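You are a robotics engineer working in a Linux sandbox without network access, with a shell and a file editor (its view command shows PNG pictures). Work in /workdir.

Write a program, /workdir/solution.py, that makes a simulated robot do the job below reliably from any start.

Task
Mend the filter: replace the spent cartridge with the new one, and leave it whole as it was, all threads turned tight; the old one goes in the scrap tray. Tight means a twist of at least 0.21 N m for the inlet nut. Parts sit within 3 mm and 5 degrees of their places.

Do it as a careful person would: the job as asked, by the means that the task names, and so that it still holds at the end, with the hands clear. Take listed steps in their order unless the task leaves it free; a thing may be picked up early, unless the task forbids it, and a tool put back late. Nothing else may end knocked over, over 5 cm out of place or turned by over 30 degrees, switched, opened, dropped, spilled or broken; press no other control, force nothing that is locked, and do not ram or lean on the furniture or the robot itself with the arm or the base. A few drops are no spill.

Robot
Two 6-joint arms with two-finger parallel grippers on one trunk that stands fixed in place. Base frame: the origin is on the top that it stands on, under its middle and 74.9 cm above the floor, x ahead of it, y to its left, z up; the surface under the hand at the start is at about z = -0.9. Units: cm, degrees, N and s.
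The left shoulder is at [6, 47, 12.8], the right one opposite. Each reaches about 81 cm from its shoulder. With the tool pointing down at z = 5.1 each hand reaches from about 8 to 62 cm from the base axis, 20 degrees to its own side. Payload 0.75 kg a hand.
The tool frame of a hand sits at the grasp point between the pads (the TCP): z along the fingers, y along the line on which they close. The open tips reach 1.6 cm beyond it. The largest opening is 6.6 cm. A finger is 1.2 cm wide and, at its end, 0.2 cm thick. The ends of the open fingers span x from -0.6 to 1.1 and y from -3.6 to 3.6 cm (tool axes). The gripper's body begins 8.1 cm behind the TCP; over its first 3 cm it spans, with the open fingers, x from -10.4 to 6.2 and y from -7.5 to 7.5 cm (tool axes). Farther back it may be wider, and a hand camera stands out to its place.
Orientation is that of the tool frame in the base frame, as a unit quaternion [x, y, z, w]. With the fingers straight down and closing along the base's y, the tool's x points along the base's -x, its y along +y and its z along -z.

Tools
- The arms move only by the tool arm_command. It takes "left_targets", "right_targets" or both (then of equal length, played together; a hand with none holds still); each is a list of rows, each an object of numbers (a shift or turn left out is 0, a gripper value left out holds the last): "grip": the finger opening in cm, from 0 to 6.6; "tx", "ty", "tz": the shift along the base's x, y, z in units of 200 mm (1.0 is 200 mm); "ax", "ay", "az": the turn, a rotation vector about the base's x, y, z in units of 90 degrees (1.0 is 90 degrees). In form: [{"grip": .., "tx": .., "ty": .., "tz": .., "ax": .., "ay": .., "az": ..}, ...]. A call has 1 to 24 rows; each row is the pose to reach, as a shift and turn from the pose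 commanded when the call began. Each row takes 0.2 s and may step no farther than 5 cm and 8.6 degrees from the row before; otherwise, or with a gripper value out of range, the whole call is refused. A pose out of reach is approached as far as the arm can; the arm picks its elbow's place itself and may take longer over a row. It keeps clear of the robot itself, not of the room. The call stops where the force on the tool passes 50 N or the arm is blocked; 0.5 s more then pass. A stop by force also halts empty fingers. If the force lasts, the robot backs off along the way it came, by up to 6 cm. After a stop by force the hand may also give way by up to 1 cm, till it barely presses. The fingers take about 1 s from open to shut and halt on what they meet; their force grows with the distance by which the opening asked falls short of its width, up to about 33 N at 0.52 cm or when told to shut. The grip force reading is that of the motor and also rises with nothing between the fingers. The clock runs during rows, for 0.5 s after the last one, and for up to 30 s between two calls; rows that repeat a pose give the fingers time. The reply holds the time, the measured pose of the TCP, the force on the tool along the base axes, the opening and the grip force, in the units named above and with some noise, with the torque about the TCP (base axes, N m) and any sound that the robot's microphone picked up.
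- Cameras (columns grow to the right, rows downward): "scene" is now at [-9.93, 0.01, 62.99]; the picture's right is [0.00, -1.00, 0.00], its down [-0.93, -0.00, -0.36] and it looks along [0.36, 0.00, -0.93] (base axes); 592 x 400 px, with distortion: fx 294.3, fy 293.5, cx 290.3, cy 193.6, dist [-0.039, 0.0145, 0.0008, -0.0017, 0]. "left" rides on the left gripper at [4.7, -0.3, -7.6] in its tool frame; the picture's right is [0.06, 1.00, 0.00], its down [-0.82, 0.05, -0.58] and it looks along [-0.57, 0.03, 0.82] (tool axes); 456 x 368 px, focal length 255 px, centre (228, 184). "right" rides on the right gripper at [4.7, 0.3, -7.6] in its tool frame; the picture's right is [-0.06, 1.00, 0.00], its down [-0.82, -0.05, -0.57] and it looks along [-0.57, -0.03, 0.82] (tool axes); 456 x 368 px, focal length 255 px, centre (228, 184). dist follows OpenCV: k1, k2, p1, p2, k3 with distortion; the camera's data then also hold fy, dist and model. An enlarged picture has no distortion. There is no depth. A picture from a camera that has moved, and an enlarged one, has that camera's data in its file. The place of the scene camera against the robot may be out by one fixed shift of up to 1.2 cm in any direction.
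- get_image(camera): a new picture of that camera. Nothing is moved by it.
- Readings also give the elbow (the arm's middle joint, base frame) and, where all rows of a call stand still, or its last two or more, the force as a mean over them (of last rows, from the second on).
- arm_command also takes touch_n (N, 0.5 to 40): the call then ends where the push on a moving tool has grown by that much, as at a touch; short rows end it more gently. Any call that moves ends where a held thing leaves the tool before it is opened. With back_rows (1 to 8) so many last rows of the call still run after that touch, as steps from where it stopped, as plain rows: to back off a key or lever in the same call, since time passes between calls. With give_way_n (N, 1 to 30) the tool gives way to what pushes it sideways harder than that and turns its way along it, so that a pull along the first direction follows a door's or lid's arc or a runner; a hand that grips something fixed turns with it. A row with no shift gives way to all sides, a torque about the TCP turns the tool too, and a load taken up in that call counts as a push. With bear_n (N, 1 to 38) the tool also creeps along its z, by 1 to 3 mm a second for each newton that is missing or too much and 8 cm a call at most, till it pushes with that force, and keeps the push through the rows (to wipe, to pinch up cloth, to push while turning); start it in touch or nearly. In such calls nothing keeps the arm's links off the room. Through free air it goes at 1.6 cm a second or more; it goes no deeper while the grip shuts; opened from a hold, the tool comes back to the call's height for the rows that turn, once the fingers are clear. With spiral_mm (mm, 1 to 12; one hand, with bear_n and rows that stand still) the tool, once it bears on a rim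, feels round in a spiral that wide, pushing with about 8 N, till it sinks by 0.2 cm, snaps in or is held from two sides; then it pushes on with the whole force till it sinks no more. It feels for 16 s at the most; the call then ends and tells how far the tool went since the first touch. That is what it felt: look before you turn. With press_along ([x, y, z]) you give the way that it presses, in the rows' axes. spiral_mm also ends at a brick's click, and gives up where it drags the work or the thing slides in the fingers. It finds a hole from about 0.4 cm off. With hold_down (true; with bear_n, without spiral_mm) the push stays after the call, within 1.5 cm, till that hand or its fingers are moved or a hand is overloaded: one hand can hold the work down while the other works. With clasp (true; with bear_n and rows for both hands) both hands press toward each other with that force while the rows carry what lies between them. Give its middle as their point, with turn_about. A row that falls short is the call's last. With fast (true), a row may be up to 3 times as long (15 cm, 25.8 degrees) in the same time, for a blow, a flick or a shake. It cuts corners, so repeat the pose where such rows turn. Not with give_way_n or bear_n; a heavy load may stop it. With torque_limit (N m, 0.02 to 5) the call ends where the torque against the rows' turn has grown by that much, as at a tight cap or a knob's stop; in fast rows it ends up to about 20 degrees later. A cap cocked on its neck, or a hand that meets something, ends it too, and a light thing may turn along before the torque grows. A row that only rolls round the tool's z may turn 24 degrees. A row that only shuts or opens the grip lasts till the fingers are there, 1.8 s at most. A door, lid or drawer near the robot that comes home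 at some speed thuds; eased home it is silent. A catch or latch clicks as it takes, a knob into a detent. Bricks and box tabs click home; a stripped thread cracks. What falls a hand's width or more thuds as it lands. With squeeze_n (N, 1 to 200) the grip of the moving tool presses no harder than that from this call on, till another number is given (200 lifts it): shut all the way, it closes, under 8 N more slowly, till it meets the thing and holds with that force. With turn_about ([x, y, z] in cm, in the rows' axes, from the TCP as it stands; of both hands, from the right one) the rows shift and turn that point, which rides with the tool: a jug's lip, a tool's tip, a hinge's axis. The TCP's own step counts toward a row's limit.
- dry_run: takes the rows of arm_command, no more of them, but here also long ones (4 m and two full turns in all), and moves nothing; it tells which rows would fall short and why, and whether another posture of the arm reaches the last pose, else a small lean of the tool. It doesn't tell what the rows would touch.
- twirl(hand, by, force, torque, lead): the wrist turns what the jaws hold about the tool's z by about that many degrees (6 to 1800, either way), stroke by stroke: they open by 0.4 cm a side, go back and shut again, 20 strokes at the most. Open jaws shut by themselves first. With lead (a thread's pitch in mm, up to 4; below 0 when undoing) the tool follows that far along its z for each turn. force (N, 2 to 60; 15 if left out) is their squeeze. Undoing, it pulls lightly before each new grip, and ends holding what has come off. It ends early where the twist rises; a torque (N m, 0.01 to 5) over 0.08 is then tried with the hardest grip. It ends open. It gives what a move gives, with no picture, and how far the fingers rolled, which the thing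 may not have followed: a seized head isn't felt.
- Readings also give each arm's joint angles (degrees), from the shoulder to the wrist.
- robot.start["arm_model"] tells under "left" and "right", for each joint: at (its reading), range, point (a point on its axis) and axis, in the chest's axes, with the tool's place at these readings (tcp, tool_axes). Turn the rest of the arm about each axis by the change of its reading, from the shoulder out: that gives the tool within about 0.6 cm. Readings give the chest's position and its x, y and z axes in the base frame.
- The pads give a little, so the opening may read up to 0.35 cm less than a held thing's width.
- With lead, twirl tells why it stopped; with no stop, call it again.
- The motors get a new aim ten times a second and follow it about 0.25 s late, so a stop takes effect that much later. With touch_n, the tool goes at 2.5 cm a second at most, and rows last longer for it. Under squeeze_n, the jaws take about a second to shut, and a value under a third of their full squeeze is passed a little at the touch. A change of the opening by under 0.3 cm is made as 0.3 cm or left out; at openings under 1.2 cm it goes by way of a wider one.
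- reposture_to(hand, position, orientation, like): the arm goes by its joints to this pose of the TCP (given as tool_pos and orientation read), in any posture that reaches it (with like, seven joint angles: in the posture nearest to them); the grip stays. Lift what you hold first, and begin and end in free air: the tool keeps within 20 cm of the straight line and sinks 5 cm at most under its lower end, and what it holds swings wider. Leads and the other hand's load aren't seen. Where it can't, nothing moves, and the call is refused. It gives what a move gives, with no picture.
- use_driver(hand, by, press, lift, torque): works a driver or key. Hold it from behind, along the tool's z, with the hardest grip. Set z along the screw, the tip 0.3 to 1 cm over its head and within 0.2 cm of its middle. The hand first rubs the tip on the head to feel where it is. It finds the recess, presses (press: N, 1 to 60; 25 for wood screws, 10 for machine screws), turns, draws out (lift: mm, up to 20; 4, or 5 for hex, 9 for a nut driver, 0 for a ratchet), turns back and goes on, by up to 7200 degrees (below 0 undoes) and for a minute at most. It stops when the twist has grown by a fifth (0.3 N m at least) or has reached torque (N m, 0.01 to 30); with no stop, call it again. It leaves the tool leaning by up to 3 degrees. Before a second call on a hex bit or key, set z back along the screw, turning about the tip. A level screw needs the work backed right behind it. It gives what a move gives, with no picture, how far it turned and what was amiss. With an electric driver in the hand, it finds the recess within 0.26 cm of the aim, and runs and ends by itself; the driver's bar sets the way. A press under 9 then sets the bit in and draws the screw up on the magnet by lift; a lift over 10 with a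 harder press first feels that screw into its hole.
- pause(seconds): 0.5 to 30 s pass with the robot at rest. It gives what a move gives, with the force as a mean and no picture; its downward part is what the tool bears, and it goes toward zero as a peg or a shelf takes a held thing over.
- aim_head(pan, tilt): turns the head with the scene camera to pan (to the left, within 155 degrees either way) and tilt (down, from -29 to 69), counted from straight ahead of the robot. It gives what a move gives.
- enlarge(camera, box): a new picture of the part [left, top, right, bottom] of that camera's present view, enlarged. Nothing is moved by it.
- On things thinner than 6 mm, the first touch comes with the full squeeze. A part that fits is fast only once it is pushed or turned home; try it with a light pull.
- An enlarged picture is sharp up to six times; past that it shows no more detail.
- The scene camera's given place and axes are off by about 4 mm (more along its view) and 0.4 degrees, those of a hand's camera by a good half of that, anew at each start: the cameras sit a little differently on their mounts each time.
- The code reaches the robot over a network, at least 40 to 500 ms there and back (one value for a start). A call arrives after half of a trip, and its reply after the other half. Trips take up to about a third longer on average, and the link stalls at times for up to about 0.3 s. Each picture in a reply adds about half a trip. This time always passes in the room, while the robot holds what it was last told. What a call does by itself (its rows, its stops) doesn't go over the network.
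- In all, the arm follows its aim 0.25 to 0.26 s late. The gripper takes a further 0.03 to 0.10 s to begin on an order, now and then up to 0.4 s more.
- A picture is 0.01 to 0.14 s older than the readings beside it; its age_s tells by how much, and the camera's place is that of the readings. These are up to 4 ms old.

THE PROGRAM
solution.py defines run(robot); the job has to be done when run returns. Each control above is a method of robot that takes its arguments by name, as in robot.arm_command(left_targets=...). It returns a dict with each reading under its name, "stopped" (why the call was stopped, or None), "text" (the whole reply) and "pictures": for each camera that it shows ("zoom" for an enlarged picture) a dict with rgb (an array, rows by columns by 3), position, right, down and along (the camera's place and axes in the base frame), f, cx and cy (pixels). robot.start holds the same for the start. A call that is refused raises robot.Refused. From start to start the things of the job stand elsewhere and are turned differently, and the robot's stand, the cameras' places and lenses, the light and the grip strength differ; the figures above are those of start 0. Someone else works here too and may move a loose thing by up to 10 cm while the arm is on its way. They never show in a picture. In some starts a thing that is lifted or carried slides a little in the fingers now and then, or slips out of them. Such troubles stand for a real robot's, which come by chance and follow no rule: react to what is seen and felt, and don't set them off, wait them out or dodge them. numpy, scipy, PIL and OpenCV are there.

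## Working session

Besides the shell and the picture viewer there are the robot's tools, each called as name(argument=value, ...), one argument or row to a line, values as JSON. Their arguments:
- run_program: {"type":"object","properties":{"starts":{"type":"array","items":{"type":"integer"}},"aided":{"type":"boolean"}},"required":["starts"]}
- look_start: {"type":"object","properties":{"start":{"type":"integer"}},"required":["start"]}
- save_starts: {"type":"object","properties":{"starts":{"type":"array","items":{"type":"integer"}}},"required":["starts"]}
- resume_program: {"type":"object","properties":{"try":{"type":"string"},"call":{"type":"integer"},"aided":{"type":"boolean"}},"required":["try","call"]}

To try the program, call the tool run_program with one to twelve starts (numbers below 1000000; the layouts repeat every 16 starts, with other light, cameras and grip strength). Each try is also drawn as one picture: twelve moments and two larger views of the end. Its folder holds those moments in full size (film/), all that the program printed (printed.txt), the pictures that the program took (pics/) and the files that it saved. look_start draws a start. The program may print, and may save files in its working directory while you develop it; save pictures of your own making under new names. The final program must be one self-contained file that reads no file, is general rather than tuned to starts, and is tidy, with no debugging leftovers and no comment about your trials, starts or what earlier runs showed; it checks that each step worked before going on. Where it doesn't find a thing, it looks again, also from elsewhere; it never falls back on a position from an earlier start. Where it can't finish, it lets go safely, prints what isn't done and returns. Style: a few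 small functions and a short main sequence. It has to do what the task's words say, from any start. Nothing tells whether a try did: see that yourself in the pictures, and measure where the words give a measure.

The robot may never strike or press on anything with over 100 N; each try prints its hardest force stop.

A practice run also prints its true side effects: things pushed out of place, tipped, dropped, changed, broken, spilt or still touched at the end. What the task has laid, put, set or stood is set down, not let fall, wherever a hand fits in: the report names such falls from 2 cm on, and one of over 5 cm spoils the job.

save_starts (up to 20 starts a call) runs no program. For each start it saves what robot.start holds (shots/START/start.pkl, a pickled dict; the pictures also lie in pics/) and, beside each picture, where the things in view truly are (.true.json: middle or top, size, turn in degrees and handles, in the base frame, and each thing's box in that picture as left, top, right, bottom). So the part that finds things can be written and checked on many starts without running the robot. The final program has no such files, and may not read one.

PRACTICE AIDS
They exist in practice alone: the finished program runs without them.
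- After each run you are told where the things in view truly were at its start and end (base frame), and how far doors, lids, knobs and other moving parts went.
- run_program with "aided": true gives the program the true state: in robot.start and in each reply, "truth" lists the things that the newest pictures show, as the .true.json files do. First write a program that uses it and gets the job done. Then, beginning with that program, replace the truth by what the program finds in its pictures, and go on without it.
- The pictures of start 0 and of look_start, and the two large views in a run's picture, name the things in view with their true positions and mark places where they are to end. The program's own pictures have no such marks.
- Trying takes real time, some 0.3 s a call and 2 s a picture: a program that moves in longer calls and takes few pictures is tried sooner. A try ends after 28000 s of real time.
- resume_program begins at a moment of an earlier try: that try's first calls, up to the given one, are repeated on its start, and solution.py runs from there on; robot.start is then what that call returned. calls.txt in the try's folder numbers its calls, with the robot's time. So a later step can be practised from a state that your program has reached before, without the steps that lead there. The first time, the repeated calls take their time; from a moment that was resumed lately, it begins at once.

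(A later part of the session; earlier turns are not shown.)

```bash
cd /workdir; sed -n 215,310p runs/075_start6010/calls.txt | paste - - - ; ls runs/075_start6010/pics | grep png | sed -n 60,125p | paste - - - - -; cat dev/mont.py; cat dev/mkres.py; cat dev/x_resume.py; cat dev/build.sh; cat dev/devlog.py
```

```text
215 469.7 s arm_command	216 471.2 s aim_head	217 471.7 s get_image
218 472.5 s enlarge	219 473.3 s enlarge	220 474.1 s enlarge
221 475.0 s enlarge	222 476.2 s enlarge	223 478.0 s aim_head
224 478.6 s get_image	225 479.3 s enlarge	226 481.2 s aim_head
227 481.6 s get_image	228 482.4 s enlarge	229 483.3 s enlarge
230 484.1 s enlarge	231 485.0 s enlarge	232 490.2 s arm_command
233 490.6 s enlarge	234 492.2 s arm_command	235 494.8 s arm_command
236 499.0 s arm_command	237 500.5 s aim_head	238 501.1 s get_image
239 501.9 s enlarge	240 502.7 s enlarge	241 503.5 s enlarge
242 504.4 s enlarge	243 506.2 s aim_head	244 506.7 s get_image
245 507.5 s enlarge	246 508.4 s enlarge	247 510.6 s aim_head
248 511.1 s get_image	249 512.9 s aim_head	250 513.4 s get_image
251 514.1 s enlarge	252 519.3 s arm_command	253 519.9 s enlarge
254 521.5 s arm_command	255 523.9 s arm_command	256 528.2 s arm_command
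257 529.8 s aim_head	258 530.3 s get_image	259 531.0 s enlarge
260 531.9 s enlarge	261 532.8 s enlarge	262 533.6 s enlarge
263 535.4 s aim_head	264 536.0 s get_image	265 536.8 s enlarge
266 537.5 s enlarge	267 539.7 s aim_head	268 540.2 s get_image
269 541.9 s aim_head	270 542.4 s get_image	271 543.2 s enlarge
272 548.3 s arm_command	273 548.9 s enlarge	274 550.5 s arm_command
275 552.9 s arm_command	276 557.2 s arm_command	277 558.7 s aim_head
278 559.2 s get_image	279 560.0 s enlarge	280 560.9 s enlarge
281 561.7 s enlarge	282 562.5 s enlarge	283 564.4 s aim_head
284 564.9 s get_image	285 565.6 s enlarge	286 566.5 s enlarge
287 568.9 s aim_head	288 569.4 s get_image	289 571.1 s aim_head
290 571.6 s get_image	291 572.5 s enlarge	292 577.6 s arm_command
293 578.2 s enlarge	294 579.7 s arm_command	295 582.1 s arm_command
296 586.4 s arm_command	297 588.0 s aim_head	298 588.5 s get_image
299 589.3 s enlarge	300 590.1 s enlarge	301 590.9 s enlarge
302 591.8 s enlarge	303 593.6 s aim_head	304 594.1 s get_image
305 595.0 s enlarge	306 595.9 s enlarge	307 598.2 s aim_head
308 598.7 s get_image	309 600.5 s aim_head	310 601.0 s get_image
267_zoom.png	269_zoom.png	274_scene.png	275_zoom.png	276_zoom.png
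277_zoom.png	278_zoom.png	280_scene.png	281_zoom.png	282_zoom.png
284_scene.png	286_scene.png	287_zoom.png	289_zoom.png	294_scene.png
295_zoom.png	296_zoom.png	297_zoom.png	298_zoom.png	300_scene.png
301_zoom.png	302_zoom.png	304_scene.png	306_scene.png	307_zoom.png
309_zoom.png	314_scene.png	315_zoom.png	316_zoom.png	317_zoom.png
318_zoom.png	320_scene.png	321_zoom.png	322_zoom.png	324_scene.png
326_scene.png	327_zoom.png	329_zoom.png	334_scene.png	335_zoom.png
336_zoom.png	337_zoom.png	338_zoom.png	340_scene.png	341_zoom.png
342_zoom.png	344_scene.png	346_scene.png	347_zoom.png	349_zoom.png
354_scene.png	355_zoom.png	356_zoom.png	357_zoom.png	358_zoom.png
360_scene.png	361_zoom.png	362_zoom.png	364_scene.png	366_scene.png
367_zoom.png	369_zoom.png	374_scene.png	375_zoom.png	376_zoom.png
377_zoom.png				
import sys
from PIL import Image, ImageDraw
import os
def mont(files,out,cols=3,scale=1.0):
    ims=[Image.open(f).convert('RGB') for f in files]
    ims=[m.resize((int(m.width*scale),int(m.height*scale)),Image.LANCZOS) for m in ims]
    w=max(m.width for m in ims); h=max(m.height for m in ims)
    W=Image.new('RGB',(w*min(cols,len(ims)),h*((len(ims)+cols-1)//cols)))
    for i,m in enumerate(ims):
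        ImageDraw.Draw(m).text((2,2),'/'.join(files[i].split('/')[-3::2])[:-4],fill=(255,255,0))
        W.paste(m,((i%cols)*w,(i//cols)*h))
    W.save(out)
if __name__=='__main__':
    mont(sys.argv[3:],'/workdir/pics/m.png',int(sys.argv[1]),float(sys.argv[2]))
"""python3 mkres.py RUN CALL STEP : writes x_resume.py, which takes the job up at that call with the part of STEP in the worker's hand"""
import sys,re,pickle,glob,json,base64,io,zlib,numpy as np
from PIL import Image
run,call,step=sys.argv[1],int(sys.argv[2]),int(sys.argv[3]); d='/workdir/runs/'+run
start,log=pickle.load(open(d+'/log.pkl','rb'))
notes='\n'.join(l for l in open(d+'/notes.txt').read().split('\n') if l[:1]=='[' and int(l[1:l.index(']')])<=call)
V=lambda s:[float(x) for x in s.split()]
cal={a:V(b) for a,b in re.findall(r'calibrate (\w+) \[(.*?)\]',notes)}
worker=re.findall(r'calibrate (\w+) ',notes)[0]
shift,table=re.findall(r'chart [\d.]+ \[(.*?)\] (-?[\d.]+)',notes)[-1]
tops={a:V(b) for a,b,q in re.findall(r'look ([a-z ]+) \[(.*?)\] \[.*?\] ([\d.]+)',notes) if float(q)>.7}
n=sum(1 for a,k,r in log[:call] if a=='get_image' and k['camera']=='scene')
S=[f for f in sorted(glob.glob(d+'/pics/*_scene.png')) if '/000_' not in f]
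def P(f):
    j=json.load(open(f[:-4]+'.json')); b=io.BytesIO(); Image.open(f).convert('RGB').save(b,'JPEG',quality=93); j['jpg']=base64.b64encode(b.getvalue()).decode(); return j
D=dict(model=start['arm_model'],cal=cal,worker=worker,shift=V(shift),table=float(table),tops=tops,first=P(S[1]),before=P(S[n-1]),step=step)
open('x_resume.py','w').write('''
import base64, json
D=json.loads(%r)
def _run(robot):
    def P(j): return dict(j,rgb=cv2.imdecode(np.frombuffer(base64.b64decode(j['jpg']),np.uint8),1)[...,::-1])
    pics={c:robot.get_image(camera=c)['pictures'][c] for c in ('left','right')}
    robot.start=dict(robot.pause(seconds=0.5),arm_model=D['model'],pictures=pics)
    job=Job(robot); job.shift=np.array(D['shift'])
    for arm in job.arms:
        if arm.name in D['cal']: arm.adopt(np.array(D['cal'][arm.name][:12])); arm.calibrated=True
        if arm.name==D['worker']: job.worker=arm
    arm=job.worker; top=np.array(D['cal'][arm.name][12:15])
    job.scene=lambda: Picture(P(D['first']),shift=job.shift)
    job.chart(top,(top[2]-D['table'])/15.35); del job.scene
    for part in job.room.parts:
        if part.name in D['tops']: part.top=np.array(D['tops'][part.name])
    steps=[(job.nut, ASIDE), (job.housing, ASIDE), (job.pile, ASIDE), (job.spent, TRAY), (job.new, FILTER),
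             (job.pile, FILTER), (job.housing, FILTER), (job.nut, FILTER), (job.spent, TRAY)][D['step']:]
    part=arm.load=steps[0][0]; part.origin,part.top=part.top,None; arm.held=np.array([0,0,-part.depth]),-UP
    try:
        if arm.width>2*part.radius-1: job.release(arm,part)
    except Missed as e: note('MISSED',e)
    survey=job.survey
    def once():
        del job.survey; raise Missed('resumed')
    job.survey=once
    try:
        job.bring(*steps[0],Picture(P(D['before']),shift=job.shift))
        for s in steps[1:]: job.bring(*s)
        print('done')
    except Trouble as t: print('Stopped',t); job.give_up()
'''%json.dumps(D))

import base64, json
D=json.loads('{"model": {"left": {"at": [0.1, -2.95, 0.01, 81.8, -0.07, 101.71, 0.14], "range": [[-175.0, 175.0], [-104.0, 70.0], [0.0, 0.0], [2.0, 178.0], [-175.0, 175.0], [-105.0, 126.0], [-175.0, 175.0]], "point": [[6.0, 47.0, -4.8], [6.0, 47.0, 0.0], [6.0, 47.0, 0.0], [10.4, 46.99, 30.27], [30.03, 46.96, 34.14], [39.84, 46.94, 36.07], [39.74, 46.96, 25.6]], "axis": [[0.0, 0.0, -1.0], [0.0017, 1.0, 0.0], [0.0, 0.0, 0.0], [0.0017, 1.0, 0.0], [-0.9811, 0.0016, -0.1933], [0.0015, 1.0, 0.0011], [0.0098, -0.0012, 1.0]], "slides": [false, false, false, false, false, false, false], "tcp": [39.65, 46.97, 16.1], "tool_axes": [[-1.0, -0.0018, 0.009], [-0.0018, 1.0, 0.0012], [-0.009, 0.0012, -1.0]]}, "right": {"at": [48.96, -2.78, 0.0, 80.38, 0.14, 102.97, 48.88], "range": [[-175.0, 175.0], [-104.0, 70.0], [0.0, 0.0], [2.0, 178.0], [-175.0, 175.0], [-105.0, 126.0], [-175.0, 175.0]], "point": [[6.0, -47.0, -4.8], [6.0, -47.0, 0.0], [6.0, -47.0, 0.0], [8.95, -43.61, 30.26], [21.78, -28.88, 34.55], [28.19, -21.51, 36.7], [28.1, -21.57, 26.22]], "axis": [[0.0, 0.0, 1.0], [-0.7542, 0.6567, 0.0], [0.0, 0.0, 0.0], [-0.7542, 0.6567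, 0.0], [0.6413, 0.7366, 0.2146], [-0.7545, 0.6563, 0.0024], [-0.0084, -0.006, -0.9999]], "slides": [false, false, false, false, false, false, false], "tcp": [28.03, -21.63, 16.72], "tool_axes": [[-1.0, -0.001, 0.0076], [-0.0011, 1.0, -0.006], [-0.0076, -0.006, -1.0]]}}, "cal": {"left": [0.91, 0.1, -0.33, -2.34, 1.48, -2.29, 0.04, -0.09, 0.29, -0.07, -0.12, -0.07, 8.13, 4.62, 14.57, 1.0], "right": [1.67, 0.22, 0.36, -3.1, -1.64, -4.54, 0.05, 0.02, -0.17, -0.02, 0.13, 0.05, 8.35, 4.26, 7.78, 1.0]}, "worker": "left", "shift": [0.46, 0.21, 0.13], "table": -0.83, "tops": {"inlet nut": [2.03, 19.87, 1.63], "housing": [-7.99, 13.87, 7.96], "pile of rings": [8.11, 4.53, 11.46], "spent cartridge": [1.39, -22.83, 3.14], "new cartridge": [8.14, 4.62, 7.55]}, "first": {"position": [-9.93, -0.0, 62.98], "right": [0.0004, -1.0, 0.0], "down": [-0.932, -0.0004, -0.3624], "along": [0.3624, 0.0001, -0.932], "f": 312.1, "cx": 290.3, "cy": 193.6, "fy": 311.2, "dist": [-0.039, 0.0145, 0.0008, -0.0017, 0], "model": "radial", "age_s": 0.039, "jpg": "/9j/4AAQSkZJRgABAQAAAQABAAD/2wBDAAICAgICAQICAgIDAgIDAwYEAwMDAwcFBQQGCAcJCAgHCAgJCg0LCQoMCggICw8LDA0ODg8OCQsQERAOEQ0ODg7/2wBDAQIDAwMDAwcEBAcOCQgJDg4ODg4ODg4ODg4ODg4ODg4ODg4ODg4ODg4ODg4ODg4ODg4ODg4ODg4ODg4ODg4ODg7/wAARCAGQAlADASIAAhEBAxEB/8QAHwAAAQUBAQEBAQEAAAAAAAAAAAECAwQFBgcICQoL/8QAtRAAAgEDAwIEAwUFBAQAAAF9AQIDAAQRBRIhMUEGE1FhByJxFDKBkaEII0KxwRVS0fAkM2JyggkKFhcYGRolJicoKSo0NTY3ODk6Q0RFRkdISUpTVFVWV1hZWmNkZWZnaGlqc3R1dnd4eXqDhIWGh4iJipKTlJWWl5iZmqKjpKWmp6ipqrKztLW2t7i5usLDxMXGx8jJytLT1NXW19jZ2uHi4+Tl5ufo6erx8vP09fb3+Pn6/8QAHwEAAwEBAQEBAQEBAQAAAAAAAAECAwQFBgcICQoL/8QAtREAAgECBAQDBAcFBAQAAQJ3AAECAxEEBSExBhJBUQdhcRMiMoEIFEKRobHBCSMzUvAVYnLRChYkNOEl8RcYGRomJygpKjU2Nzg5OkNERUZHSElKU1RVVldYWVpjZGVmZ2hpanN0dXZ3eHl6goOEhYaHiImKkpOUlZaXmJmaoqOkpaanqKmqsrO0tba3uLm6wsPExcbHyMnK0tPU1dbX2Nna4uPk5ebn6Onq8vP09fb3+Pn6/9oADAMBAAIRAxEAPwD6T/Yc8Z/8Jt/wTK+Ht1JIst5pUcuk3WzojQtwp99jJ+dfWXVwenHNflr/AMEsPF5v/wBmz4j+BZCqDSNdjv7cBvmcXEeHOPQGJfzr9S9uDjrxXjTVpMYDn60jHI5pM88dKOODnPrWdgDPc96N2evFIw/X2peCoyOfrU2DqL94nPI96UnGBwKTAxjPbrTf1oGMIy3Tp7UnfB4HvTyOc/kKZkFv6GgoYenGOOlRn7pwcVK2Su7p6VE/3hnmkSyCWMTQhTx9a4LXdNCKWUd+wr0IFcjms6+tRcRkEdualq40zxEsYrra3BFX8q1v69+DVjXNLa3lZ1GRzjiuTS7kjfYTj61zbGoanEHjYdFrhLuMpOwBOK7yY+bET7Zrj9QjO8kLUvUpGWvzKRnn3qvIpWQkDA9qN5R+nerUhDWmepxzWVi9h2m3kttfq6MRz2Ne36DrXm2sYLcj3r5+ViJMjjHpXbaDessyqXwKuLsTJdT6Usr0OoG7j1rZWRSgIINea6TesWUbu1drb3Ae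IcjFdadzBmqXGAe/rSFgSTuyarCTPIPanblBB/SqJLAcjvj3o3/LgdarbsEE/lRuOQQ3J70MRKWAOB6U1nPOMj0ppYexpmSR7CkAx89OuRVSRwMjPNWSc5x1qq+Cckc1Q+hXY5zg81CSe4wBUjHnHaoWBJbuKkkQt82Qee9MLNkck4phODzx600tnuB7VQx2cuMdKhYlZCfwpdx2dqj+ZlHH40WEMZuTk596a3b0oOdxyBSfxDp9agY4E9O/anDOwgHrUSkg/j6VKpyfwoGKIyc55FVmQo3B4q8rAjimMgOQe/IqQKWcZGOtPVhtGcg9KcUwvA6Uw4GOvrTGSh88Z6CniT5cCqu4bsYp4YFz0xikBeSTLc8HtUmQTnvVFWPByalEpLjj86VgLobKDnj0pWYlDxkVAkmScYJqVssh9xSAozMTj0HSqZcA5PX61blBziqMnXHrUNDHGTP8WD6Uwz+1VWYA9D1qs8hHXp9aLDNMz4XIpVm55x9KxvOweDxipEm5z0+tIZrmViDj1poYluo61XjcO2farMY5yeBmgHYsJkt0NTBsZGD7VAHGMA4/GpAcrnvQSWEZiwNaMTDgDpWWrYx6d6txt3xkZoJuawbjj86ez7Ys81SEoZRzg06SUCEknmgRmX1zjrXJ3tySSAatardgTttPPYVy81yCpOealloVrsrL19qnjlMm0du2awnbdcHrWjbyhQuQevFSVYszkrGcnmvIvi340TwL+z54u8VLKIZ7DT5GtmOMeaRtTrwfmIOPavV7hg0bEcGvhf8Abp15dH/Y7ttKjmVLjWdZih2E/M0aAu5H0Oz86uEeeokGyPyhtrmS5kvdUu5DNcSOzuzclnY5J/M1z93HuSRn5LEkmrplEemwRBup3N/SvY/2f/hsvxQ/aT0rSr23M3h+x/0zVuDtaJTwh/3jgfjX1EpKnC7Md2fVf/BLjxFHYftleLPD7Bs6x4aby+eA0TrJk/gDX7uEeozzX8zn7DXi0eFv+Cl/wznacwwaleNpsuP4/OUqq/mRX9MrBlkbHrXn1laZRGwGfak/gxn34pe/+FHXqKwEHUdeKTnrSdwR9KcCCcdqQCg5X0pnJYmn4xmmjPUdaBgRleDmomB2jt6VKAQBQ4B6HJpWGQknZiomJJ56VJk4yePSm9G56elKwMhPc4OM0MMrj2p+7rgYNRfjn2pEnO6pYrPE2QOfavHNY0+SC8kAU4619AyoGiIYduDXDa3pfnB3C9V9aznG+pcWeQJJhSrN0FY2oqChx09jW3fWslvevkYANUZY0ni29yKxsao4pwPNyTV+MLLEF70XtqsMntVCGVRKMHHNZPcstPaYyy1asZPJu14wB61ajKyW2CATUPlmOQnbyDRYD07SNQyFBJyBXoOn3W/GDxjpXi2kXGHXOAK9H066wVAOPTFaxdjJo9FikPlZH5ZqUsdv16ZrItLrdGAa0VcEAY7VvuZNE+fl60oOMdM45qANjaM8A804svbvTBDyxIPpSFsHjrioWYcc49KRmGP54oHYczHGBx71EzcccUwtyec1Gz4Oc8ntTBiNggkcVCxPJHSgycHHPtUbNx6moJIycscnJxUJ6jg496ex65H0qFmJHcAdKtCELHOB+lIGOcAcYx1pAcNnvTd3BoAaSd55zS9xSKfn6dKXPPJOagYuDnJHFOBxjH5GjeCMj8qaG5B6++KQyUEbvQUE5PHNRmQA8jNHmcgY565oAlA7EYqJ079qdvzyPyNDOD0PNIFcqkBScDtUYJxxxVl2BOehqFgoHHHFMegBsADkDHWpVIJGarD7oGc8VMCAg4pXBl6JcMrHgYq3uUEE8ms+OTC4Y8Y61L5ueM4PvUiCdhk8du1Z0uATn6irTHI61SlbCmoYzNnb0PINZ8khwcnmrFxKpBxxn1rLkkHlk85oKWpKZOeDzUkLMzHnjvWV5mZAPQ9qvRttKj9aRRsRSFTjpV5ZCSDzj61kRvgD371bjfjmlcg0gxY9M1OpwuO9UEk2j73NKZtwx2p2CxobsHnpmrCSds47VkCU+ufpVyOTdtzTsKxqBzjOOO1RXEpEROMYHAzTFY7cc4qrdNi3Yg5HegDidVum+0Nz1rCMhPfrV/USrT+hJ/Cs0Djgis3uWhiNl+prTiB8rI55rOIyc96vIcQ9aQ7lS7laNcg59q/Lj/goD4lluvGXw88LBgYrW0nvnAP8UjBMH8E/Wv1AuQzsFOeK/FL9srWW1X9ujxBagnytMtYLUZPGQgY4/E12YSPNWv2JlsfL0txmUKVzgAAD+Vfqh8CtJ8N/s/8A7H0vjjxtONP1LW0F5chl/fMuD5NvGvUkjn6nnpX5nfDSfwyvxk0/UvGTzN4c0+Q3c9tAm6S7KcpCPTccAk9BmvQfib8U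PFXxl+KRvr0m206L93pumRHEFnEOBx03Y6mvXrwdW0OnUzWh5x8PPEN14L/aC8G+KrAr9o0vW7a7hz0DLItf1yw3EF5p8F7btvguYlmjY91YBgfyNfid4N/4J2oP237aPVfEEWt/By1K34kRsXNyA3Fq69uRyw4x78V+1FlDZWOk2lhY26WtjbQJBbwRjCxooCqo9gABXPVlGVrD6lkqCOOlMwc56+9P3KW6U0k9+nbFc49xMn0yPpSqfmzSBcg5JpjtsJbsKZJKcEZH40E4rJm1Dym9v51lyeI7eKQo5570mM6jnaBjkH1oBOfpXKf8JHbN0zinjxDb9cnpSBWOkbueKjJyCR6596wD4gtT37U06/bActjPSjUd0bpPtTCctgDFYH9v2rSEF+al/tm1Kg7wD9aWpJtHqeMg1n3cavCwI4xzVb+2rTBxIMdzmq82tWboR5q49SaLDPO/ENgAZGVfrivNHZo7gg8fSvZtUvLOWFiGB9a8h1ia2inJDqOfWsJKxtFowNTIeNiAPzrmFYLLjpg5rpHu7SSI7nX8TXG3+oW0Vw2yRfwNYtNmiOtsbhTKAxBya3zGjICefavLLTXLaKdWMqn8a7az12zlhH7xfrmhITOjgCJKuOK7LTZ128NzXn0Wo2jMPnHX1r07wD4fuvGep39tpN5bQy2sIlcTsRuBOOMA1ai27IhtHS2dztIAOa6SCUN061JH8N/FsDHFvbygDOUuBzT28O+IrFMz6PclQeTCnm/ouTW6hNbozbQFzg8haTeMZx09ahm8+3wt1by2xPaaIqf1qHz0OQCCR2JqnoBYZwD3ppbHU9emarGRT6D2BpjPyeeO1TdCuT7uevFV5XITd+dIXAPJ/Gqs8g2HDf8A16QFVrvY5BYUhvF3Z3VzeoSsk5w2R7Gs8XpCgE8k8mkB2RuwV4ao2uRyA34VywvcMOaU3gIzxQKx0y3JK5Jx2xT1nVuScVyv23j0p4vsMOQfbNPcR1YkBAG6guN2N2B61y66hnPf6Gphf5pDOi8wBAMjFJ5oxjcD6VgC94PH5UgvDuOTxQOx0XmgkjHNR7yCOaxVvDjrj3qT7WOPm3UgNgSYXOKZ5o3ngZrNW4B6tgGkNwoJ55pgau8sTjpS7eapxTrtGSM96nadCOGB47GlcQ/aAc9KT+I89T3FJ5itEOhqNnTb16DmpYbkwYBfmb8KlVge/PrVBpFCDB784o3DBy3U1Iy+7fL0HFZtxJ1w2AKe0ygYz9Ky7lshuaNCkirMc5PfNZkpJOOeakkk5PPWs9nZn6/SpuVbQnVWDc9T0FW0LKOePpVJCSOSDirAJ3exFIEjSR/xP1qcN82M1nxkjrnHrV1T1NAmWFc5zzjtUwYkHiqq5A7mpEc7884zgVVyS2p6Ec+tXImOc5qmrDOBwe9XI2PXFNgXtxCDORxVK6c/Zzj0qyCCnPI9Kp3K4jIBpIDg9RP74nqaoK+Dznp0rV1Ff3/Tvj61QCDYc8gVDdiivyW46elXlxtAHYVW2jcAO9WgAF49OlICnKQjb2OFX5ifQV/O78UfEp8YftF+OfEm1ol1HWrmdELZ2KXIAz7D2r+hjWLQ6h4b1LThO1o11ayQiZRlot6lQw9xnNfhpr37NXxQtf2qb74Zabo8us3zSedBqCDbbyW7HImZzwvuCevFejhHGLbZDPBNI026vL5LOwhMkrEA7Vz1+nev0Y+BP7J95f29rrfjqJ9K0Q7ZUsTxc3o65b+4vt1r6T+B/wCy54S+FOnW+patFD4i8XLhxcyLmK2bHOxT1Oc/MfwxX02ID52eWx6UV8U3pAaR8FfDb40+Jl0ODUNF1q8sTG+xrdpN6I3cYOQRzX6P/Cj4rDxp4Vja6nRdThG26i4Bz/eA9DX5L+GLbT9K8O2NjbkDbGC5z95z1P517F4a8RahoOqQX2l3j206EHKOQG9iO4rOTSegKLcddz9eINQRhjdzjnFXo7qNjwcfjXzh4E+Idh4q8JW11DOIr4Rhbm3Lco46/UGvSo9VI2/vDz707iPSvNHPzZHevPfiZ4yt/BPwV8QeI5XUTW9qy2in+OZhhF9/mI/DNTx6w25UJHX1r4o/ar8eJqev6R4LsLjdFZL9ov1U8eY33FP0Xn8RUVJ8kLl04uc7Hy7ceP8A4l3MzSSeONaJZi5Av3wCTnj2qaP4ifEpIAn/AAl+psM8Fpsn+Vc6jbQAcHHY0jSnP92vK9pLuepyRXQ6T/hZ/wAUY2Ujxlqm1TwPNGD+lPh+L/xXgut8fjK9b/Zk2sPyIrmCSYhk5BqMIvpn1NP2k11F7OPY71fjz8YY2BXxX7DdYwn+a1Kv7QHxi8ghvEsUjc/MdPgH8lrzzyl3AMAce1OEaYOFGKFVn3F7OD6HqNj+0V8UIImW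5vbK5cnhpLNRx+GK0B+0n8TR8u/TXGev2Pp+teNmNGlwFA/DrSkLGNu1Rn2qvbT7i9jDseyyftKfEaOUE/2c690+zYz+OarSftP+PShA0fTGI6kq/P614xKsR7CqzqgDMFFUq0+4vZQ7HsNx+1L46ETh< truncated 110790 characters >CkAdasNtBNRArznj0qSxPITbyOp4qKS0jMTEj5jU+/JxnFODfKQ3pTGYE1l82VX86ptZyBM4Az0rqcDAGAeaYYlIOQPai7DQ5NbOQglgPwqJrNwW+7x6Guw8tFGCARTGgUruUY9jVcxNkcssOI+Vzx2qxFFnPAxWk1sOMLn6GovIdZicEA0uYLDkjXcOOQO1S7PnDYxz60qLgnqDjpUuM4P6VLdxjR044p4btRgDn0pyqCN2agDJ1FA1u4xnAzmvkL4wWXk/EDwvqwwFlSS0cgeh3DP13H8q+zLyFfsLc5+U4r5W+NNp/wAUIl2qkyWd/HKMDpnIP869TBytVTOWurwZ5EqfMQBkGl2fQZ71KmGYFScEZX3qYKCxxyQa+tPEMW5jO08VxkKCO9vbYj7r7gO+P84r0O4hJibiuEu0MHiZTjAlXBP+fwqgM2QlbkH16mtKIDYO/wBKp3KgPnsDVi3OVwCc0mM6fRHIlmi7Ebl59Otb/BOSeK5LTZdmrRZHBO0n611xA3YHNSykNYAHrTe3XpTzjOOc0zbxmkMZk8gc0dRg0pBx1GPagdOTn0oGdBYy77WM55HBzXvvwf8AE0mg+JdP1CIF7jSNRjuUTON8e7JX9CD/AL1fOmnOAXjJyfvV6J4QvjaeNLdGyI7lfII9z939f51x4mHPRfkVSly1Fc6QKcnuO1OVT6YqURNjJQg9htoEb7clDn2FelZnKMA4zT8ZPoKAnNS4+cDGKAGADHT6CvAfipfNN43tLFT8lrb8j/aY5/livY9b12HR7UgKbm+Yfu4FBOPc+grxO/0zUNY1u4v57Cae5mbc7LAcegA+mKh9i4nmzcgtnHqK2/C2nPe6xc3IUGKFQMnsW/8ArA119t4Nv7u6WM2RsoT9+WWPGB9O5rqNO0O4v7l9B8JQqqQnF7qTDMcR78/xP7dqIxbKlJJHM3+k3HiDxn4d0GwRp0FyJb1kGREgI5b04zX1JYaZtIwuMdMU/wAKeDtP0HRo7SxhJYjNxcPzJO3dmP8ASu9hsFjABWu2MLI5JSuYkVj8oBHHrVxLMAcetbq26gcLyKlW3G4ALk/StTI+fjCdU/betkQApoukhhhejyHGD+DGvs7w1AUsIyRgkc8V8lfC1Rrfxn+IfiZSskMmsC2tmA6xxggf0r7M0dVWyTjHy18Tjpc9dn0VBctNGy4Kx/SqzHgDj8qtNnv+VQ7hjgYrymdSK0a4Y5NBbGUX86kkIUe31qqD8/A60itxvIm/rQ2c4/hPpUpjbICjj1oZdsfUDFAETcrg5poQArgcU/LFeSOPanRjg559aAI9p2n0NVTADKq9e/Wrxxu+UYFHABIxTQjEmhUOMAYHfNU2lkVNqtgYPeteeNSVGASPWs2e25U8fTNaKTWxDRkzQvOBhQBjjHFZNzp5kV0bAyRzXUpDtQDPbrmh7QEGTNaXbFY5qy06OJHJHzHv61qwWwWXAU9eeaubCD8o6c1ajB3humaybuUOghUSj19KthAGPfnPNPQZKilkQh+OfWpArPjk44NeL/Ga8SHw7pFipw0jyTyD2ACr/Nvyr2goTkcgYr5i+Md8ZfH72+DttbZIxz65Y/qxr1cuhz4lPscuJfLSfmfOmqvuc46V59ZbTJfyYOWunHHTAwK7bU5D5jY71wmlMW09n/vzSNz7sa+slueVHYvg+nPPFLwFxjNR449CKXkkk9MVBRo6bdPZa9Z3kTlHgnSRW/ulWB/pX6VQyfarKG8U4SeJZU+jAH+tfmKuS45zX6KfD2+GqfBDwxdsQztZKj4HGV+U/wAq+ezOOkZHoYWVm0dNtbgMaRzkY6ehqZxl/l6YqJgQQckj1r5w9MiHy85zink5Xp2pNhOcjjtS/wDLPNAirISWwBx2NQnJVccZNTP2waiIwAOv0oKQbcEjH600kqoB/nSFzzj/APXTSSev/wCqgZPn5R3NLlT171X3bRwfwoMmVPpRcCcgbTk4Ge1Jnj1BqsZQxxjnFPD/ACg5/SncAbHrz6UuMx4ODVdm59c0IzB8bsc4qboBxjw+SP1pQAONuAalPK44NDYGODxSsgIAhD4PTFWkQADPPFC4OSB+dSDOc9qLAV7lQbZun3fSvBvidoy6n4A163GS32J5FAHVkXeP5V79IA0TeuK85162JuH3ANEykMD0wRgiuqjLlmmZTV0fFOjSmfw/Yyjk+UAefTitrb1yOaxNF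hNqNR09sbrO+kix6DPB/nXQhQSePb3r7SLujwJKzKsiblbB+b1rj9fs3MdvcxJueF/mx12n/wDVXbsuUAxioZLZJIWxggDpimI8xulWS3LodysMgim2/I9PStrUdNa3ZpbWP5erx/1FZttIN4IAIJ9KYyymVww4IPFdrHIJYEkA+8oNYMf2V4lYyx+4ZhWvbECMIpV0XgYYHFSy0WSSTSHp6UEgjrznnmmF06EgY96QwPc9qQckAH60DJHy8j2pdrDop69cUkBLayeXqEbZwM4OfSusjZ45FeJykiEMjDqCOQa5eztjcXi7lKoOWyOorp1wDnGMCh7GbZ9heRGZc7FP/AaDAmziJf8AvkV2I8HeJOo0mU/8CX/Gpo/BHiyUgR6BdOe20Aj+dej7Sn3OXlkeOXPhCwlu3mWaeHe+diEbR9OKh/4Q2yzj7Vc492X/AAr3Vfht45kPHhq5I68lB/M1IPhh46BP/FM3GP8AfT/4qlekHvngn/CE2O4sLm4yep+XP8qQ+CLIj/j7uD/3z/hXvw+F/jzdx4Zuc/76f408fCzx9t/5Fe6/76T/ABovTF7585Xvw4sdRsWtpNUvbeFjiQwsqsy9xnHH4V02j+FdM0PQ4NM0u0W0soR8qLySfVj3J9a9p/4Vd4/AH/FK3eM+q/40/wD4Vf4+B3Hwpe49gv8AjVKVNbMT53uedQWyxDoB7VPty4PTFd8fhr48Uc+Fb0cf3B/jVeX4f+NYWXf4X1DLdNsBb+VVzR7k8r7HF7ARnPNZ2t3g0nwVrGqbgjWtnJKpbgbgpIz+OK74+C/Fa/e8OaiP+3Rq4b4leBfHupfBTXdN0Twlqd/ql3GsMcEdqckFhu6+2aTnFJ6jUXc8p/Z4t/L+D1jJIoEl5ezXD577nx/7LX2HZKkdiuADkV2vwQ+GVn4M/ZK8C+Hdf0K0XxBbWBbUDJCDIsjyNJtLEZyoYD8K9In8PaL0TT4wgPzYYgD9a+PrYec5uSZ7saqSseEBwVwOMdajJwNoyfTivb5PCeiPHhLLy26llbt+NZ7+DNK8okecB7Ef4VyPC1TZVoHjhidhjIxTgm0AHjHc16zJ4J04oPKnlQ992GqjceBIG4jvyfby8f1NQ8NVXQr20DzJpcYHGe1Ql+u7pXoUvgC4MXyXyZBx83Gf0qsfh9qGxit5DIR2JPNQ6NbsUqlPucYsaGLPH4VACoyoJH9a7NfBetxgxhYm4zjeP8apnwfrS8m038/wsDU+yqdg549zmCBkCklYJDkDpXTv4c1aOBgdPmDdgENZF1o2qxMVfTpwccjy6ThJdBqSfUwNwMu5jxnpmn+VHNyBjvVtdLvlc+ZZTL6/ujTTFJHKf3bLg4wVxis7NF6MhNsMYC/Wq80ZQ4PK+1aWGHbOR61E43KRt61YjIEYDnIwMd6n2hADjNOnHlsMgn6VCZXLbduOOc9qhsLFqJgTnvmrJGWx6jrVONWABxwaurG7KCecelO7FYgdSJF7jPJ9K+I/iDfm98c6vcZJD3L4BPvj+lfbGqXC2XhzUbxiMW9rJIc+yk1+f2vTvLMzMctyeK+jyqPxTPNxb2ied6o5UM56AEmuO0jP/CM2hJ5KEn8STXQ6/KU0m9kJwFgc/oawNOXZodmgHPkL/LNe9Lc41sXMZk9vrT1III/Cosc9cf1pTtwex9DUDHbNkwzyDzX3B8Ar77Z8CGtd2XsNRkiAJzhWCuP1LflXw8rZIB/D2r6p/Zr1HGqeK9HJJ823iukz6oxQ/n5n6V5WPhzYd+R1Yd2qH1D5ZLcfKMVA6gKR1ParxyBx+tQOBkkdMdq+QPYuUWAwOufY1EzEDAH1qZsde9QsO3Y0gICMuDilCjAx1FKfvtyAKQZB5/SmMhK7T701/ugY6mrDEFvUVCwwOGoGQhvnOe3So5FONynHt605RyTjqOlSEAigCpxvyOD3qUPujxjJxSmMnJBxzQARnPB+lK1hkYA6Y+mKQLuJbNPI+bHrUirheBmlYQkY+f1/GrAUMuaRVUcjqaXufTFUgGA/PjsaeOGznJ6AUgwWBByO+accADPXNIBh3bCevrXMa5Gj2ZJXB9a6neBkHkGsPVrcy2jjoSOOKuD5WS9T4b1ey/s74/8Aiqx6JMUuVHYhhnj/AL6qxtGDng9q7L4geF9Wb4waZrVhp8t1aPZG3u3iXOxgTgn8CB+FYJ0q/BwbKVT/ALmK+voVYukrs8SrB85kbQfapUTMZGMGtIaTqDAgWcntkUselaljBs5AfXit/aQ7mXLLsYM9oJF5HPr61z9zocLXRmw0Uh67eh/CvQ/7K1E8G0YHtyv+NKdH1ErzZls/7a/40e0h3Hyy7HmJ0ZQeHf8AKpU0oAcM3416IdE1EgZsiOP76/40o0W/7WZx/vr/A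I0e1p90HLLsefjS/mPzSZ7jPFSLpC7uWkx6D/8AVXfrouoc/wChnrxh1/xqVdD1HOTZnr3df8aXtafcOWXY5yyt0ggSNVyB3PWtNYx6cnpWuNHv0IH2Qj/ga/40v9l33a3P/fQqfaw7hyT7GaEwf5U8D5SCea0Dpl+MFrcj33Cg6dfHpbkcddwpe1p9xck+x+2MNnaRgbLeNceiirsagbkVQoB+lEKrl1OIx2JPWpACXOR14BB61kkWSCIlMl8AH1qYBs+/Tk01T8wXGT39qfGoO3dltp60wJY8gDPVuKsoGZh83HpUKLuUYUrg9+9TIQDjHPXpTAsKhYgAlcfrUjBlU5J245pYgDFuYFSRkA96mjVgm52yT2xwKaArYcxrliD9aY4cuDnge9Wyo2kqM981C4XBBJD44HrSAqfMoHJx161ExDHaWIH1qRwejAkei8VGVHmAHgHg55pMCjJgzsNpOOh7GoXVcbSAPb1q1Iis5J6Dgc1QlVfNQKxDZyBnIqWNDCzNnPQcAk0w7BCzHJYHgDmnnf5bBgoYngegpgUqmIvlI+7kcZqSiPHZSM4zjNQZOBlMEtg+3vUwViQzkNJjlsYprIwjXzAGycge1AxRnYyrjnuRTPJBYNkg56CnFlQKzYHPTPWpm+4XA/CgCPyyXSQsFVThl7mnqD524cEeopwH7oMM8/rUhILBdpBAznHWgBiRHzC3LH36CpvszIQzSE55257YpYt33DJjKHPHWpEGCMnI7UxEpD7tm0SAKPmxxTVsraVsPbRNk/xRD/CrqZTHB+bjpV2OJHG1hn6dRTsib2MMaJp8seDZQYJ+YGFcn9KpnwvobSN5mj2p9P3QzXV+U2AM5GeAakEZXCuuT7jH60ckXuhczRx1x4N8LXCBJNDhQDqUypH5Gqj/AA28HzAkaa2CP4bh/wCWa9CEEcgO04Y9cjr+NV3ieMgHqelT7Km94j9pPuebzfDHwwXzGl1boP4UlBB/MGqMvwz0Y8R316q+m5P6KK9RkZgoTGV7mqxZChVeD7iodCj2LVSfc+SPjd4btvCP7P2sahFqbvLdTR2kKNFySzbiM5/uo3avzY1eUmZxX6J/tc6yLfwh4V0GOXb508t5PGDwwUbUP6v+dfnHqMhMj5Oea9jDU4UqXurc5Ks3OWp5x4ocjwxfnP8AyyI6+vFVYVCWsSDkiNR+lL4sOfD8yDJ8x1X6/MKcRg4A4FaPca2EbIPTp2ppOTgc0jHLAk0bsrzxSGKh+c+te6/ATUXtP2hNMt1Y4vYZLcqBncSpIHHuK8IB5Y5z6V6H8M9Z/sH46+EtXLBEt9UhMjHoELAN+hNYVYqdNxLi7STP0ilsL2PO61lGDzmMis+SGZYiDGRzX0DcySNKQ55UbRx2qlLvby8EKF68dRXyzwi7no+38j58dJcYETn6LUTRygfMjZx6V7zIlvIZIpbeKQ4yS0YJH0rPNhZsFYWMAx1zEKj6o+5ft12PD9nOSPyp20ls8kV7FPo9kLqWRYFl3qCqFcBT+FRLo2m/ZSXt0aQdwODU/VZ9x+3iePsp4yKi2kydMD6V6vJoemMr7LcBz0+c4H5VXm0PR0VXMZC4GSHJx+dL6tMpVonl3ljc3c0xl2tn3r0o+HNP3N80gQnvtyP0qpN4YscELM4Oee5x9BS+r1ClWiees2G+8M/So2JZuME13w8JWxhOZ3Dk9McY/OoX8IRqdwuzj3X/AOvUOhU7D9rDucUBkD19alH3ePXmut/4RNsHFwPbg5NRL4XuME+dH6jLn/Cp9jU7D9pDucyoIHU4ppOAMCum/wCEcuyuRIox2po8NXzsQig4BJPH+NS6VRdB88X1OVZmDEcYpyHcMHk+ua6RvCuplF8uPzMnA2nvVVPDuqFgFjU/NgfMOo696j2c10Hzx7mCc56/So5QHQl+RjpW1JomoqrkwthRliFOB+lVpNG1HYT9lcjGc47UuWS6Fc0e5w19pqXLMCCAewNYMnh2Itznj/ar1S30TULu5NvbWcs9xtz5ca7mx64FTXHhDxHBD50ug30cZ43NbMAf0rWLmjN8vc8fOgQomMNx/tUn9hRHPytgD1r0eXSL5P8AXWVwn+9EapS2UicGGVT6bD/hT55ILI4NtBgPG08ccmmnRIdu0Jn6k11zxFWwY3U+hWmNEpGcEGjnkFkcgdBh5+Qt9SaBoUJ/5Zd+mTXWFV2DAPvSqgIyAaXNIdkcqNBi28Qgt6804aHH0MI/WuuWFSBkHP1ppVQcdMcUc8gsjkX0SE/8ssg/Wo/7EhBAMI46jmuy8sbSwyw71E6llICEn6Uc7DlRzDaJbtHjyQR1B5qBdBtzJzCP1rrAMIoZPrzTW27/ALvH1qXUY+U/S8qFGCNwHQjmnqpZAwG5d3rjF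C53kAHIqaNAGBPA7getfVniDgBs5GD65qZAPs5ZcMO2O9IqqdqBdoHU9amjQeUB159MUwHrjyWYsFIGcdalRdygsfm29cUIhAbIGPpUpIV1RcZbqT0AHrQAKuHA3H6VcUgQgHBB56dKbHCGf5nAUdgOv41M0Kl2UNkfSnsIrMrHLq2SRgDtUTqFc5GDUzrtAXO0k8YqB/mhwSS2epPWkxlSXnJVsE8ioX4/iBGOnepWUYU5DMBjNQty/uOc0gK83O4ouCexqo6Eup5THJwcZq5I+3APGTxioQdrbiM47HvUsCsUBBkJAboM9aaoXDLzx0qZxwxHQc8dqhLEgYOARUlIrkEzuoBBxuzn0pSCQpyc4qYKDESXXPp3NQlsyhcY578flQUNYJPgk7sHORT1kklkbdt2jghVxSKhEmcjb6AU8FVk2k4Jzj3oAlxkAEdOlCoC65fheCB605QPqfepUReRgEZyc+tMlsFQiQsDgY6HpVlEJZeQQetJ5e4AfeXrVlVBl64U9F9KoVxqIQdrPkhsDBzV+NXjmBz8vfFMiRQxYLv28/nVqJmVQMZz1BqiGSLMp++AD2FXY9sgAIyB7VXVY3cqQAQO/FTrBLGNy5K+1UiRXtQVJQ9uATxUBjkSMGRSQBg+lXYpCrNvX5cdB2qUlWGOCueB3pgYMgVwdoK+46VlSW8igH75B3DHpXSTwI7fLwSOxxWa4uUGxRvBbACjnFSxo/NH9q/WGu/j6mnbh5Wn6bHGFx91my7D9RXxXqDksxJzk1798btb/t39onxrqSv5kLapJFEynIKRnYp/JRXz1fuctzXsxVoJHPvI898RMXjs4j1kvIx+vNWD3OeKqa5tbWtHQfMTdZ/IE1ZJ+UgflWL3NRpBBB60wjuTnikJPABxRkdc8mpGOU9qu2rmOdXByUYMPqDmqKk4zjBqzAf3gJP4YpMD9sfDOtf8JB8NfDmvqyl7/S4Llu+GaMFh+ByK1Jg4Q8jLLke1eMfs6anHrH7IvhhcM76a0trIe/yuWH4YcflXtr7TGoyMg9AOa8aSs2jp6GYy/wCjPIXDSL2A61TXBQyLIZN3Y9quOhjvCVbETdveq0iElskIo6Y7ioGALmJkUZB5bA9KqNkbgpBwPyq0jSQL8pySuCcdaqGOOKGWTeQS2WB5xSBFIK/klso0hPJxjIqKRFAVYU8vecALyAauMBvDDkdcVUKxxbj9xec88CkOw1oyrKZV2zKMEZ4HrTQttJMs0m5lX/nm2CfancAD5sKO7Hr+NGFUFEwmPagYjSCbY8a7YwDjd1wfWo35UKOu7rUu9xI3yBlGQCe/HWkD4jbegckYGOx9aBkJDiFgvznnB6UqRKlmoQsWHUHnA+tRwJM+qP5mFhC/uwvPP0qZWcA4JAPBx3FAiLhnZdwT5c//AFqBuCEjgd6YwRZfMAzIw249aidSLnHmkM3IQe1ICbzChG2Ta2expqh2ikkC4RW53cbj7U5Yy7YUgE+tMDKYWQuwYNkKV49zTEB2OrK3IIwR6inx79gjj43DbgfyqI7ScgjfjjNCM5kIIwVwQfWkI0vAd0+nftBaYTIIxKHiYN3yDgfnivvnRW8/RgJFUgdMivzmiu47H4reH70RnK3ceSDnPOOfzr9C/C97Dc6ayqQenfNbR2Mpbi+Mgo+C+tIqIWieOZF2DBIDL/7NXHaDpmhalZxTTaTZXXmRhld7ZWyCPcV6JrVpJe+BtftYTiR7Fyn1X5v6V5X4GaW20izsZARJBGIiWzk7eBn8BWFeK5UxRbudr/wifhZuvhzTQCMcWSD+lZknw48BzOxk8JabITyd1sK7AHBznI74NPBJyTyDwK4LI2uzz24+Efw2u4mjl8Haeqk/N5cZQ/mDWbJ8BfhPLGQfCqq2MAreTDH4b8V6uvJxxTxkHGaXKuw+aS6niN1+zd8LbqZXi0u5sh3EN03/ALNms9/2XPhlI2VOpxnnGLoY/wDQa+hg5Ix1PpUoJCD68mmoQfQftJ9z5bm/ZK8GyO3k69qNupPAwrY596o3P7IHh5rZxa+LL5Jv4S8CkV9doTg1YXGMnqahwh2H7Sfc+JH/AGOCy/J43CH/AG7AnP8A49WJqH7G2uKq/wBneMbG4Yn5vPt3jH6Zr77XH407OMUeypspVqnc+al2kHB4B5AoAdfnXIz/AAmnxAkqCMEjp6VJtPytjIJxnNfQHKTwp8+SM1aSJi7Ajp6VAv8AqwRyauwEbG3L2oAFXnPanoELPvGcjGBTxGpXbks+PTGKAiqQAuT3OKoCVQQR6e1PZzk/L82OvamKducDIzTwwYkZyD0BHSmIiYtt3MuDnHFU5gCoUfL64NXcOsxIB8v+L/61VX2tk9MdqkZQdQpBBI+tQgkZXIYd+KsSEM33f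l74qqxVhhTkg8ipARc+Y21QSR09KonKrgMGbOPmNWMgsSDtYdRUCsHXdjJByMipYxrA7SRnnriouMf1qySzGYDG4jgDpmqQVchcEbTuyOlIoaxSCAk4VR6U4plw20ZHQ+lS+WGViV3KozzSMUUArnbwME0ANUhiV6sOuBUpQq+CvzD9KFVt2egzUgUl8g8jv60AOaP/AEZVLDnpjqB9amCo8CqVwQetMRQE5AJPGaftVlEZqkSWR8sS4IzjqKsKqbFycn1PU1XVDtyBgDvmrAjPkgkgNnOaoRMP3Z+TOw9VqcbSCu4qw96ZGkhYs3XORxUuzMm51ySapED0V9+MBh61owSiMtvzgDgE9arRROynYBnPAIrSVMr86gH6fyqhBmKVG3DY3b3qCS3YR7kbA9jzU7Q8EKc8flUJZkJUMQR13dKBlJpNmVccnoawPEWrroXgLXNeBT/iX6fNcqsjYDFELAH6kAfjXTyOj4ymQBy2K8C/aN1ZdG/ZM8RmMnzL4x2ilTgjc4J/RaqKvJIl6I/JPXLgyzSuxJLuWY+pJzXnt62Wb/Cuy1Yt1HGa4a7bOQePbNeuzBbnCaqc+L9ITPIEjYHb5cf1q8RhRnIP1rOvSX8fWoz/AKu1c/mcVoH7noc1zdTciGAp6Y9Kb1fHUj1pzdeRt4pgzuJ7D0pCHZA745qxC2JgQOtVMkqenWpoPmmC8E0DP0d/Y71Nrn4U+LdJExLWl+k3l7vurImP5qa+tZVyVbnAOSq96/Pf9jzVhafHPxDo8su1b/RS0SHq8kcit+iF6/QuQFgVDbPQ15NZWmzeOxRcAgfLj09qqvtZsqjAHpuXGa0ZEJAI4H6cVAzN8p+9gYANc6KMuUuBuRQSAfl9ah4ZckYJHIParkwPlErjIPO7071XKbgWA3A9KZSIJAn2ePGHOMgqeR7Gqb4DsGAK45B7Vo70WNljCltw7Zx7VTlXzXd2Chifm44NSNFdkUoVPzc5xUcglMX7oL5nX5+lSgxggcZY4HuaHI8zBOM8CgZEPMGWfbgdNvfioyUuIGK52H3xUsbP5A3oqtkgbTnjtQVAhAXC80CRGh2BcEggdqXBkeRoQREBnnqBSEL9oRGbBY9T2pruqiZVPmFOoWgT2GqkaxhgzCQHhexoPTGBjvxTUCqG2g4Y5IqQxK0QZ2YMHGzjANIRXZjHG7FchRxjvTcnyiyqScZGe9WgdrjjPPQ9DUDlpb7EajBBLLjpTBFSJt8gdoWjfb1P8qkeVUjiGTuRecDl/erCshgcFA25eD6VXYBcADJ28YFIZzmt4iktrqItGY3DxjJypHf86/QDwDKraLayB9wlhRwd2c5Ga+CteUSWBZI8KcBgTnb719f/AAb1JbvwJoo3b9lssW7PXb8v9K2htYymfR+nhP7YiSVcxSHy3HqG4P8AOvCtInB8b6pGPkeK62OD2OBXuSgpKrgjKsCCK8KuX+xfHPxBaq6lGkEqgdcknJ/IrU1V+7ZlH4j1Jf8AV+9TADPNVIjvgRs9QM1aBGcZ5NeWdA7HzkdOM5qUEd+aj49Mn2p6jcwz1pgT5K/UVMM8881AFAAGTn61OowvJzTQidT8pxn3qZPvA+vrVdCTnPpVlQcg4p2GT+2RzUgyT04FRgc5HSpFIzzx60iT/9k="}, "step": 6}')
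def _run(robot):
    def P(j): return dict(j,rgb=cv2.imdecode(np.frombuffer(base64.b64decode(j['jpg']),np.uint8),1)[...,::-1])
    pics={c:robot.get_image(camera=c)['pictures'][c] for c in ('left','right')}
    robot.start=dict(robot.pause(seconds=0.5),arm_model=D['model'],pictures=pics)
    job=Job(robot); job.shift=np.array(D['shift'])
    for arm in job.arms:
        if arm.name in D['cal']: arm.adopt(np.array(D['cal'][arm.name][:12])); arm.calibrated=True
        if arm.name==D['worker']: job.worker=arm
    arm=job.worker; top=np.array(D['cal'][arm.name][12:15])
    job.scene=lambda: Picture(P(D['first']),shift=job.shift)
    job.chart(top,(top[2]-D['table'])/15.35); del job.scene
    for part in job.room.parts:
        if part.name in D['tops']: part.top=np.array(D['tops'][part.name])
    steps=[(job.nut, ASIDE), (job.housing, ASIDE), (job.pile, ASIDE), (job.spent, TRAY), (job.new, FILTER),
             (job.pile, FILTER), (job.housing, FILTER), (job.nut, FILTER), (job.spent, TRAY)][D['step']:]
    part=arm.load=steps[0][0]; part.origin,part.top=part.top,None; arm.held=np.array([0,0,-part.depth]),-UP
    try:
        if arm.width>2*part.radius-1: job.release(arm,part)
    except Missed as e: note('MISSED',e)
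    survey=job.survey
    def once():
        del job.survey; raise Missed('resumed')
    job.survey=once
    try:
        job.bring(*steps[0],Picture(P(D['before']),shift=job.shift))
        for s in steps[1:]: job.bring(*s)
        print('done')
    except Trouble as t: print('Stopped',t); job.give_up()
cd /workdir/dev && cat a_base.py b_arm.py c_pic.py d_rim.py e_scene.py f_room.py g_job.py devlog.py "$@" > ../solution.py && python3 -m py_compile ../solution.py && rm -rf ../__pycache__


import pickle, time, traceback
np.set_printoptions(precision=2, suppress=True, linewidth=200)
NOTES=[]; SPY=None
def note(*a):
    line=f"[{len(SPY.log) if SPY else 0}] "+' '.join(f"{x:.2f}" if isinstance(x,(float,np.floating)) else str(x) for x in a)
    NOTES.append(line)
class Spy:
    def __init__(s,robot):
        s._r=robot; s.start=robot.start; s.Refused=robot.Refused; s.log=[]; s.truth={}
        for t in robot.start.get('truth',[]): s.truth[t['name']]=t
    def __getattr__(s,name):
        f=getattr(s._r,name)
        def g(**kw):
            r=f(**kw)
            for t in r.get('truth',[]): s.truth[t['name']]=t
            s.log.append((name,kw,{k:(v if k!='pictures' else {c:{a:b for a,b in p.items() if a!='rgb'} for c,p in v.items()}) for k,v in r.items()}))
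            if r.get('stopped'): note('STOPPED',r['stopped'])
            if 'heard' in r.get('text',''): note('SOUND',[l for l in r['text'].split('\n') if 'heard' in l])
            return r
        return g
FITS=[]
_fit=fit_rims
def fit_rims(picture,rims,top,reach,depth,tilt=0,axis=UP,ignore=()):
    out=_fit(picture,rims,top,reach,depth,tilt,axis,ignore)
    FITS.append(dict(call=getattr(picture,'call',None),place=picture.place,axes=picture.axes,rims=rims,top=top,axis=axis,args=(reach,depth,tilt),out=out,given=picture.given[0]-picture.shift,f=picture.focal[0],c=picture.centre))
    return out
_pinit=Picture.__init__
def _init(self,data,arm=None,shift=0):
    _pinit(self,data,arm,shift); self.call=len(SPY.log) if SPY else 0
Picture.__init__=_init
JOB=[]
_jinit=Job.__init__
def _ji(self,robot):
    _jinit(self,robot); JOB.append(self)
Job.__init__=_ji
_run=run
def run(robot):
    global SPY
    NOTES.clear(); FITS.clear(); JOB.clear()
    SPY=Spy(robot); t=time.process_time()
    try: _run(SPY)
    except Exception:
        note(traceback.format_exc()); print(traceback.format_exc().strip().split('\n')[-1][-200:])
    finally:
        note('cpu',time.process_time()-t)
        open('notes.txt','w').write('\n'.join(NOTES)+'\n')
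        pickle.dump(({k:v for k,v in SPY.start.items() if k!='pictures'},SPY.log),open('log.pkl','wb'))
        pickle.dump(FITS,open('fits.pkl','wb'))
```

```bash
cd /workdir; sed -n 165,216p runs/075_start6010/calls.txt | paste - - - - ; ls runs/075_start6010/pics | grep png | sed -n 1,60p | paste - - - - - - - -
```

```text
165 374.2 s enlarge	166 376.9 s arm_command	167 379.0 s arm_command	168 381.7 s arm_command
169 382.2 s enlarge	170 386.1 s arm_command	171 390.6 s arm_command	172 391.2 s enlarge
173 393.8 s arm_command	174 395.5 s arm_command	175 397.1 s arm_command	176 398.7 s arm_command
177 400.0 s arm_command	178 401.4 s arm_command	179 403.9 s arm_command	180 405.1 s arm_command
181 405.7 s enlarge	182 409.4 s arm_command	183 411.0 s aim_head	184 411.4 s get_image
185 412.2 s enlarge	186 413.1 s enlarge	187 413.8 s enlarge	188 418.4 s arm_command
189 418.9 s enlarge	190 421.9 s arm_command	191 424.1 s arm_command	192 426.7 s arm_command
193 427.3 s enlarge	194 430.4 s arm_command	195 435.9 s arm_command	196 436.4 s enlarge
197 438.9 s arm_command	198 440.6 s arm_command	199 442.3 s arm_command	200 443.9 s arm_command
201 445.6 s arm_command	202 447.3 s arm_command	203 449.0 s arm_command	204 450.6 s arm_command
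205 452.2 s arm_command	206 453.9 s arm_command	207 455.5 s arm_command	208 456.8 s arm_command
209 458.3 s arm_command	210 460.5 s arm_command	211 462.0 s arm_command	212 462.5 s enlarge
213 464.0 s arm_command	214 466.5 s arm_command	215 469.7 s arm_command	216 471.2 s aim_head
000_left.png	000_right.png	000_scene.png	009_scene.png	010_zoom.png	012_scene.png	014_zoom.png	017_zoom.png
021_zoom.png	025_zoom.png	028_zoom.png	031_zoom.png	033_zoom.png	036_zoom.png	040_zoom.png	044_zoom.png
048_zoom.png	051_zoom.png	055_scene.png	057_scene.png	058_zoom.png	062_zoom.png	079_zoom.png	095_zoom.png
113_zoom.png	125_zoom.png	138_zoom.png	150_zoom.png	163_zoom.png	175_zoom.png	180_zoom.png	191_zoom.png
194_scene.png	195_zoom.png	196_zoom.png	198_zoom.png	202_zoom.png	206_zoom.png	215_zoom.png	218_scene.png
219_zoom.png	220_zoom.png	221_zoom.png	223_zoom.png	227_zoom.png	231_zoom.png	248_zoom.png	253_scene.png
254_zoom.png	255_zoom.png	256_zoom.png	257_zoom.png	258_zoom.png	260_scene.png	261_zoom.png	263_scene.png
264_zoom.png	265_zoom.png	266_zoom.png	267_zoom.png				
```

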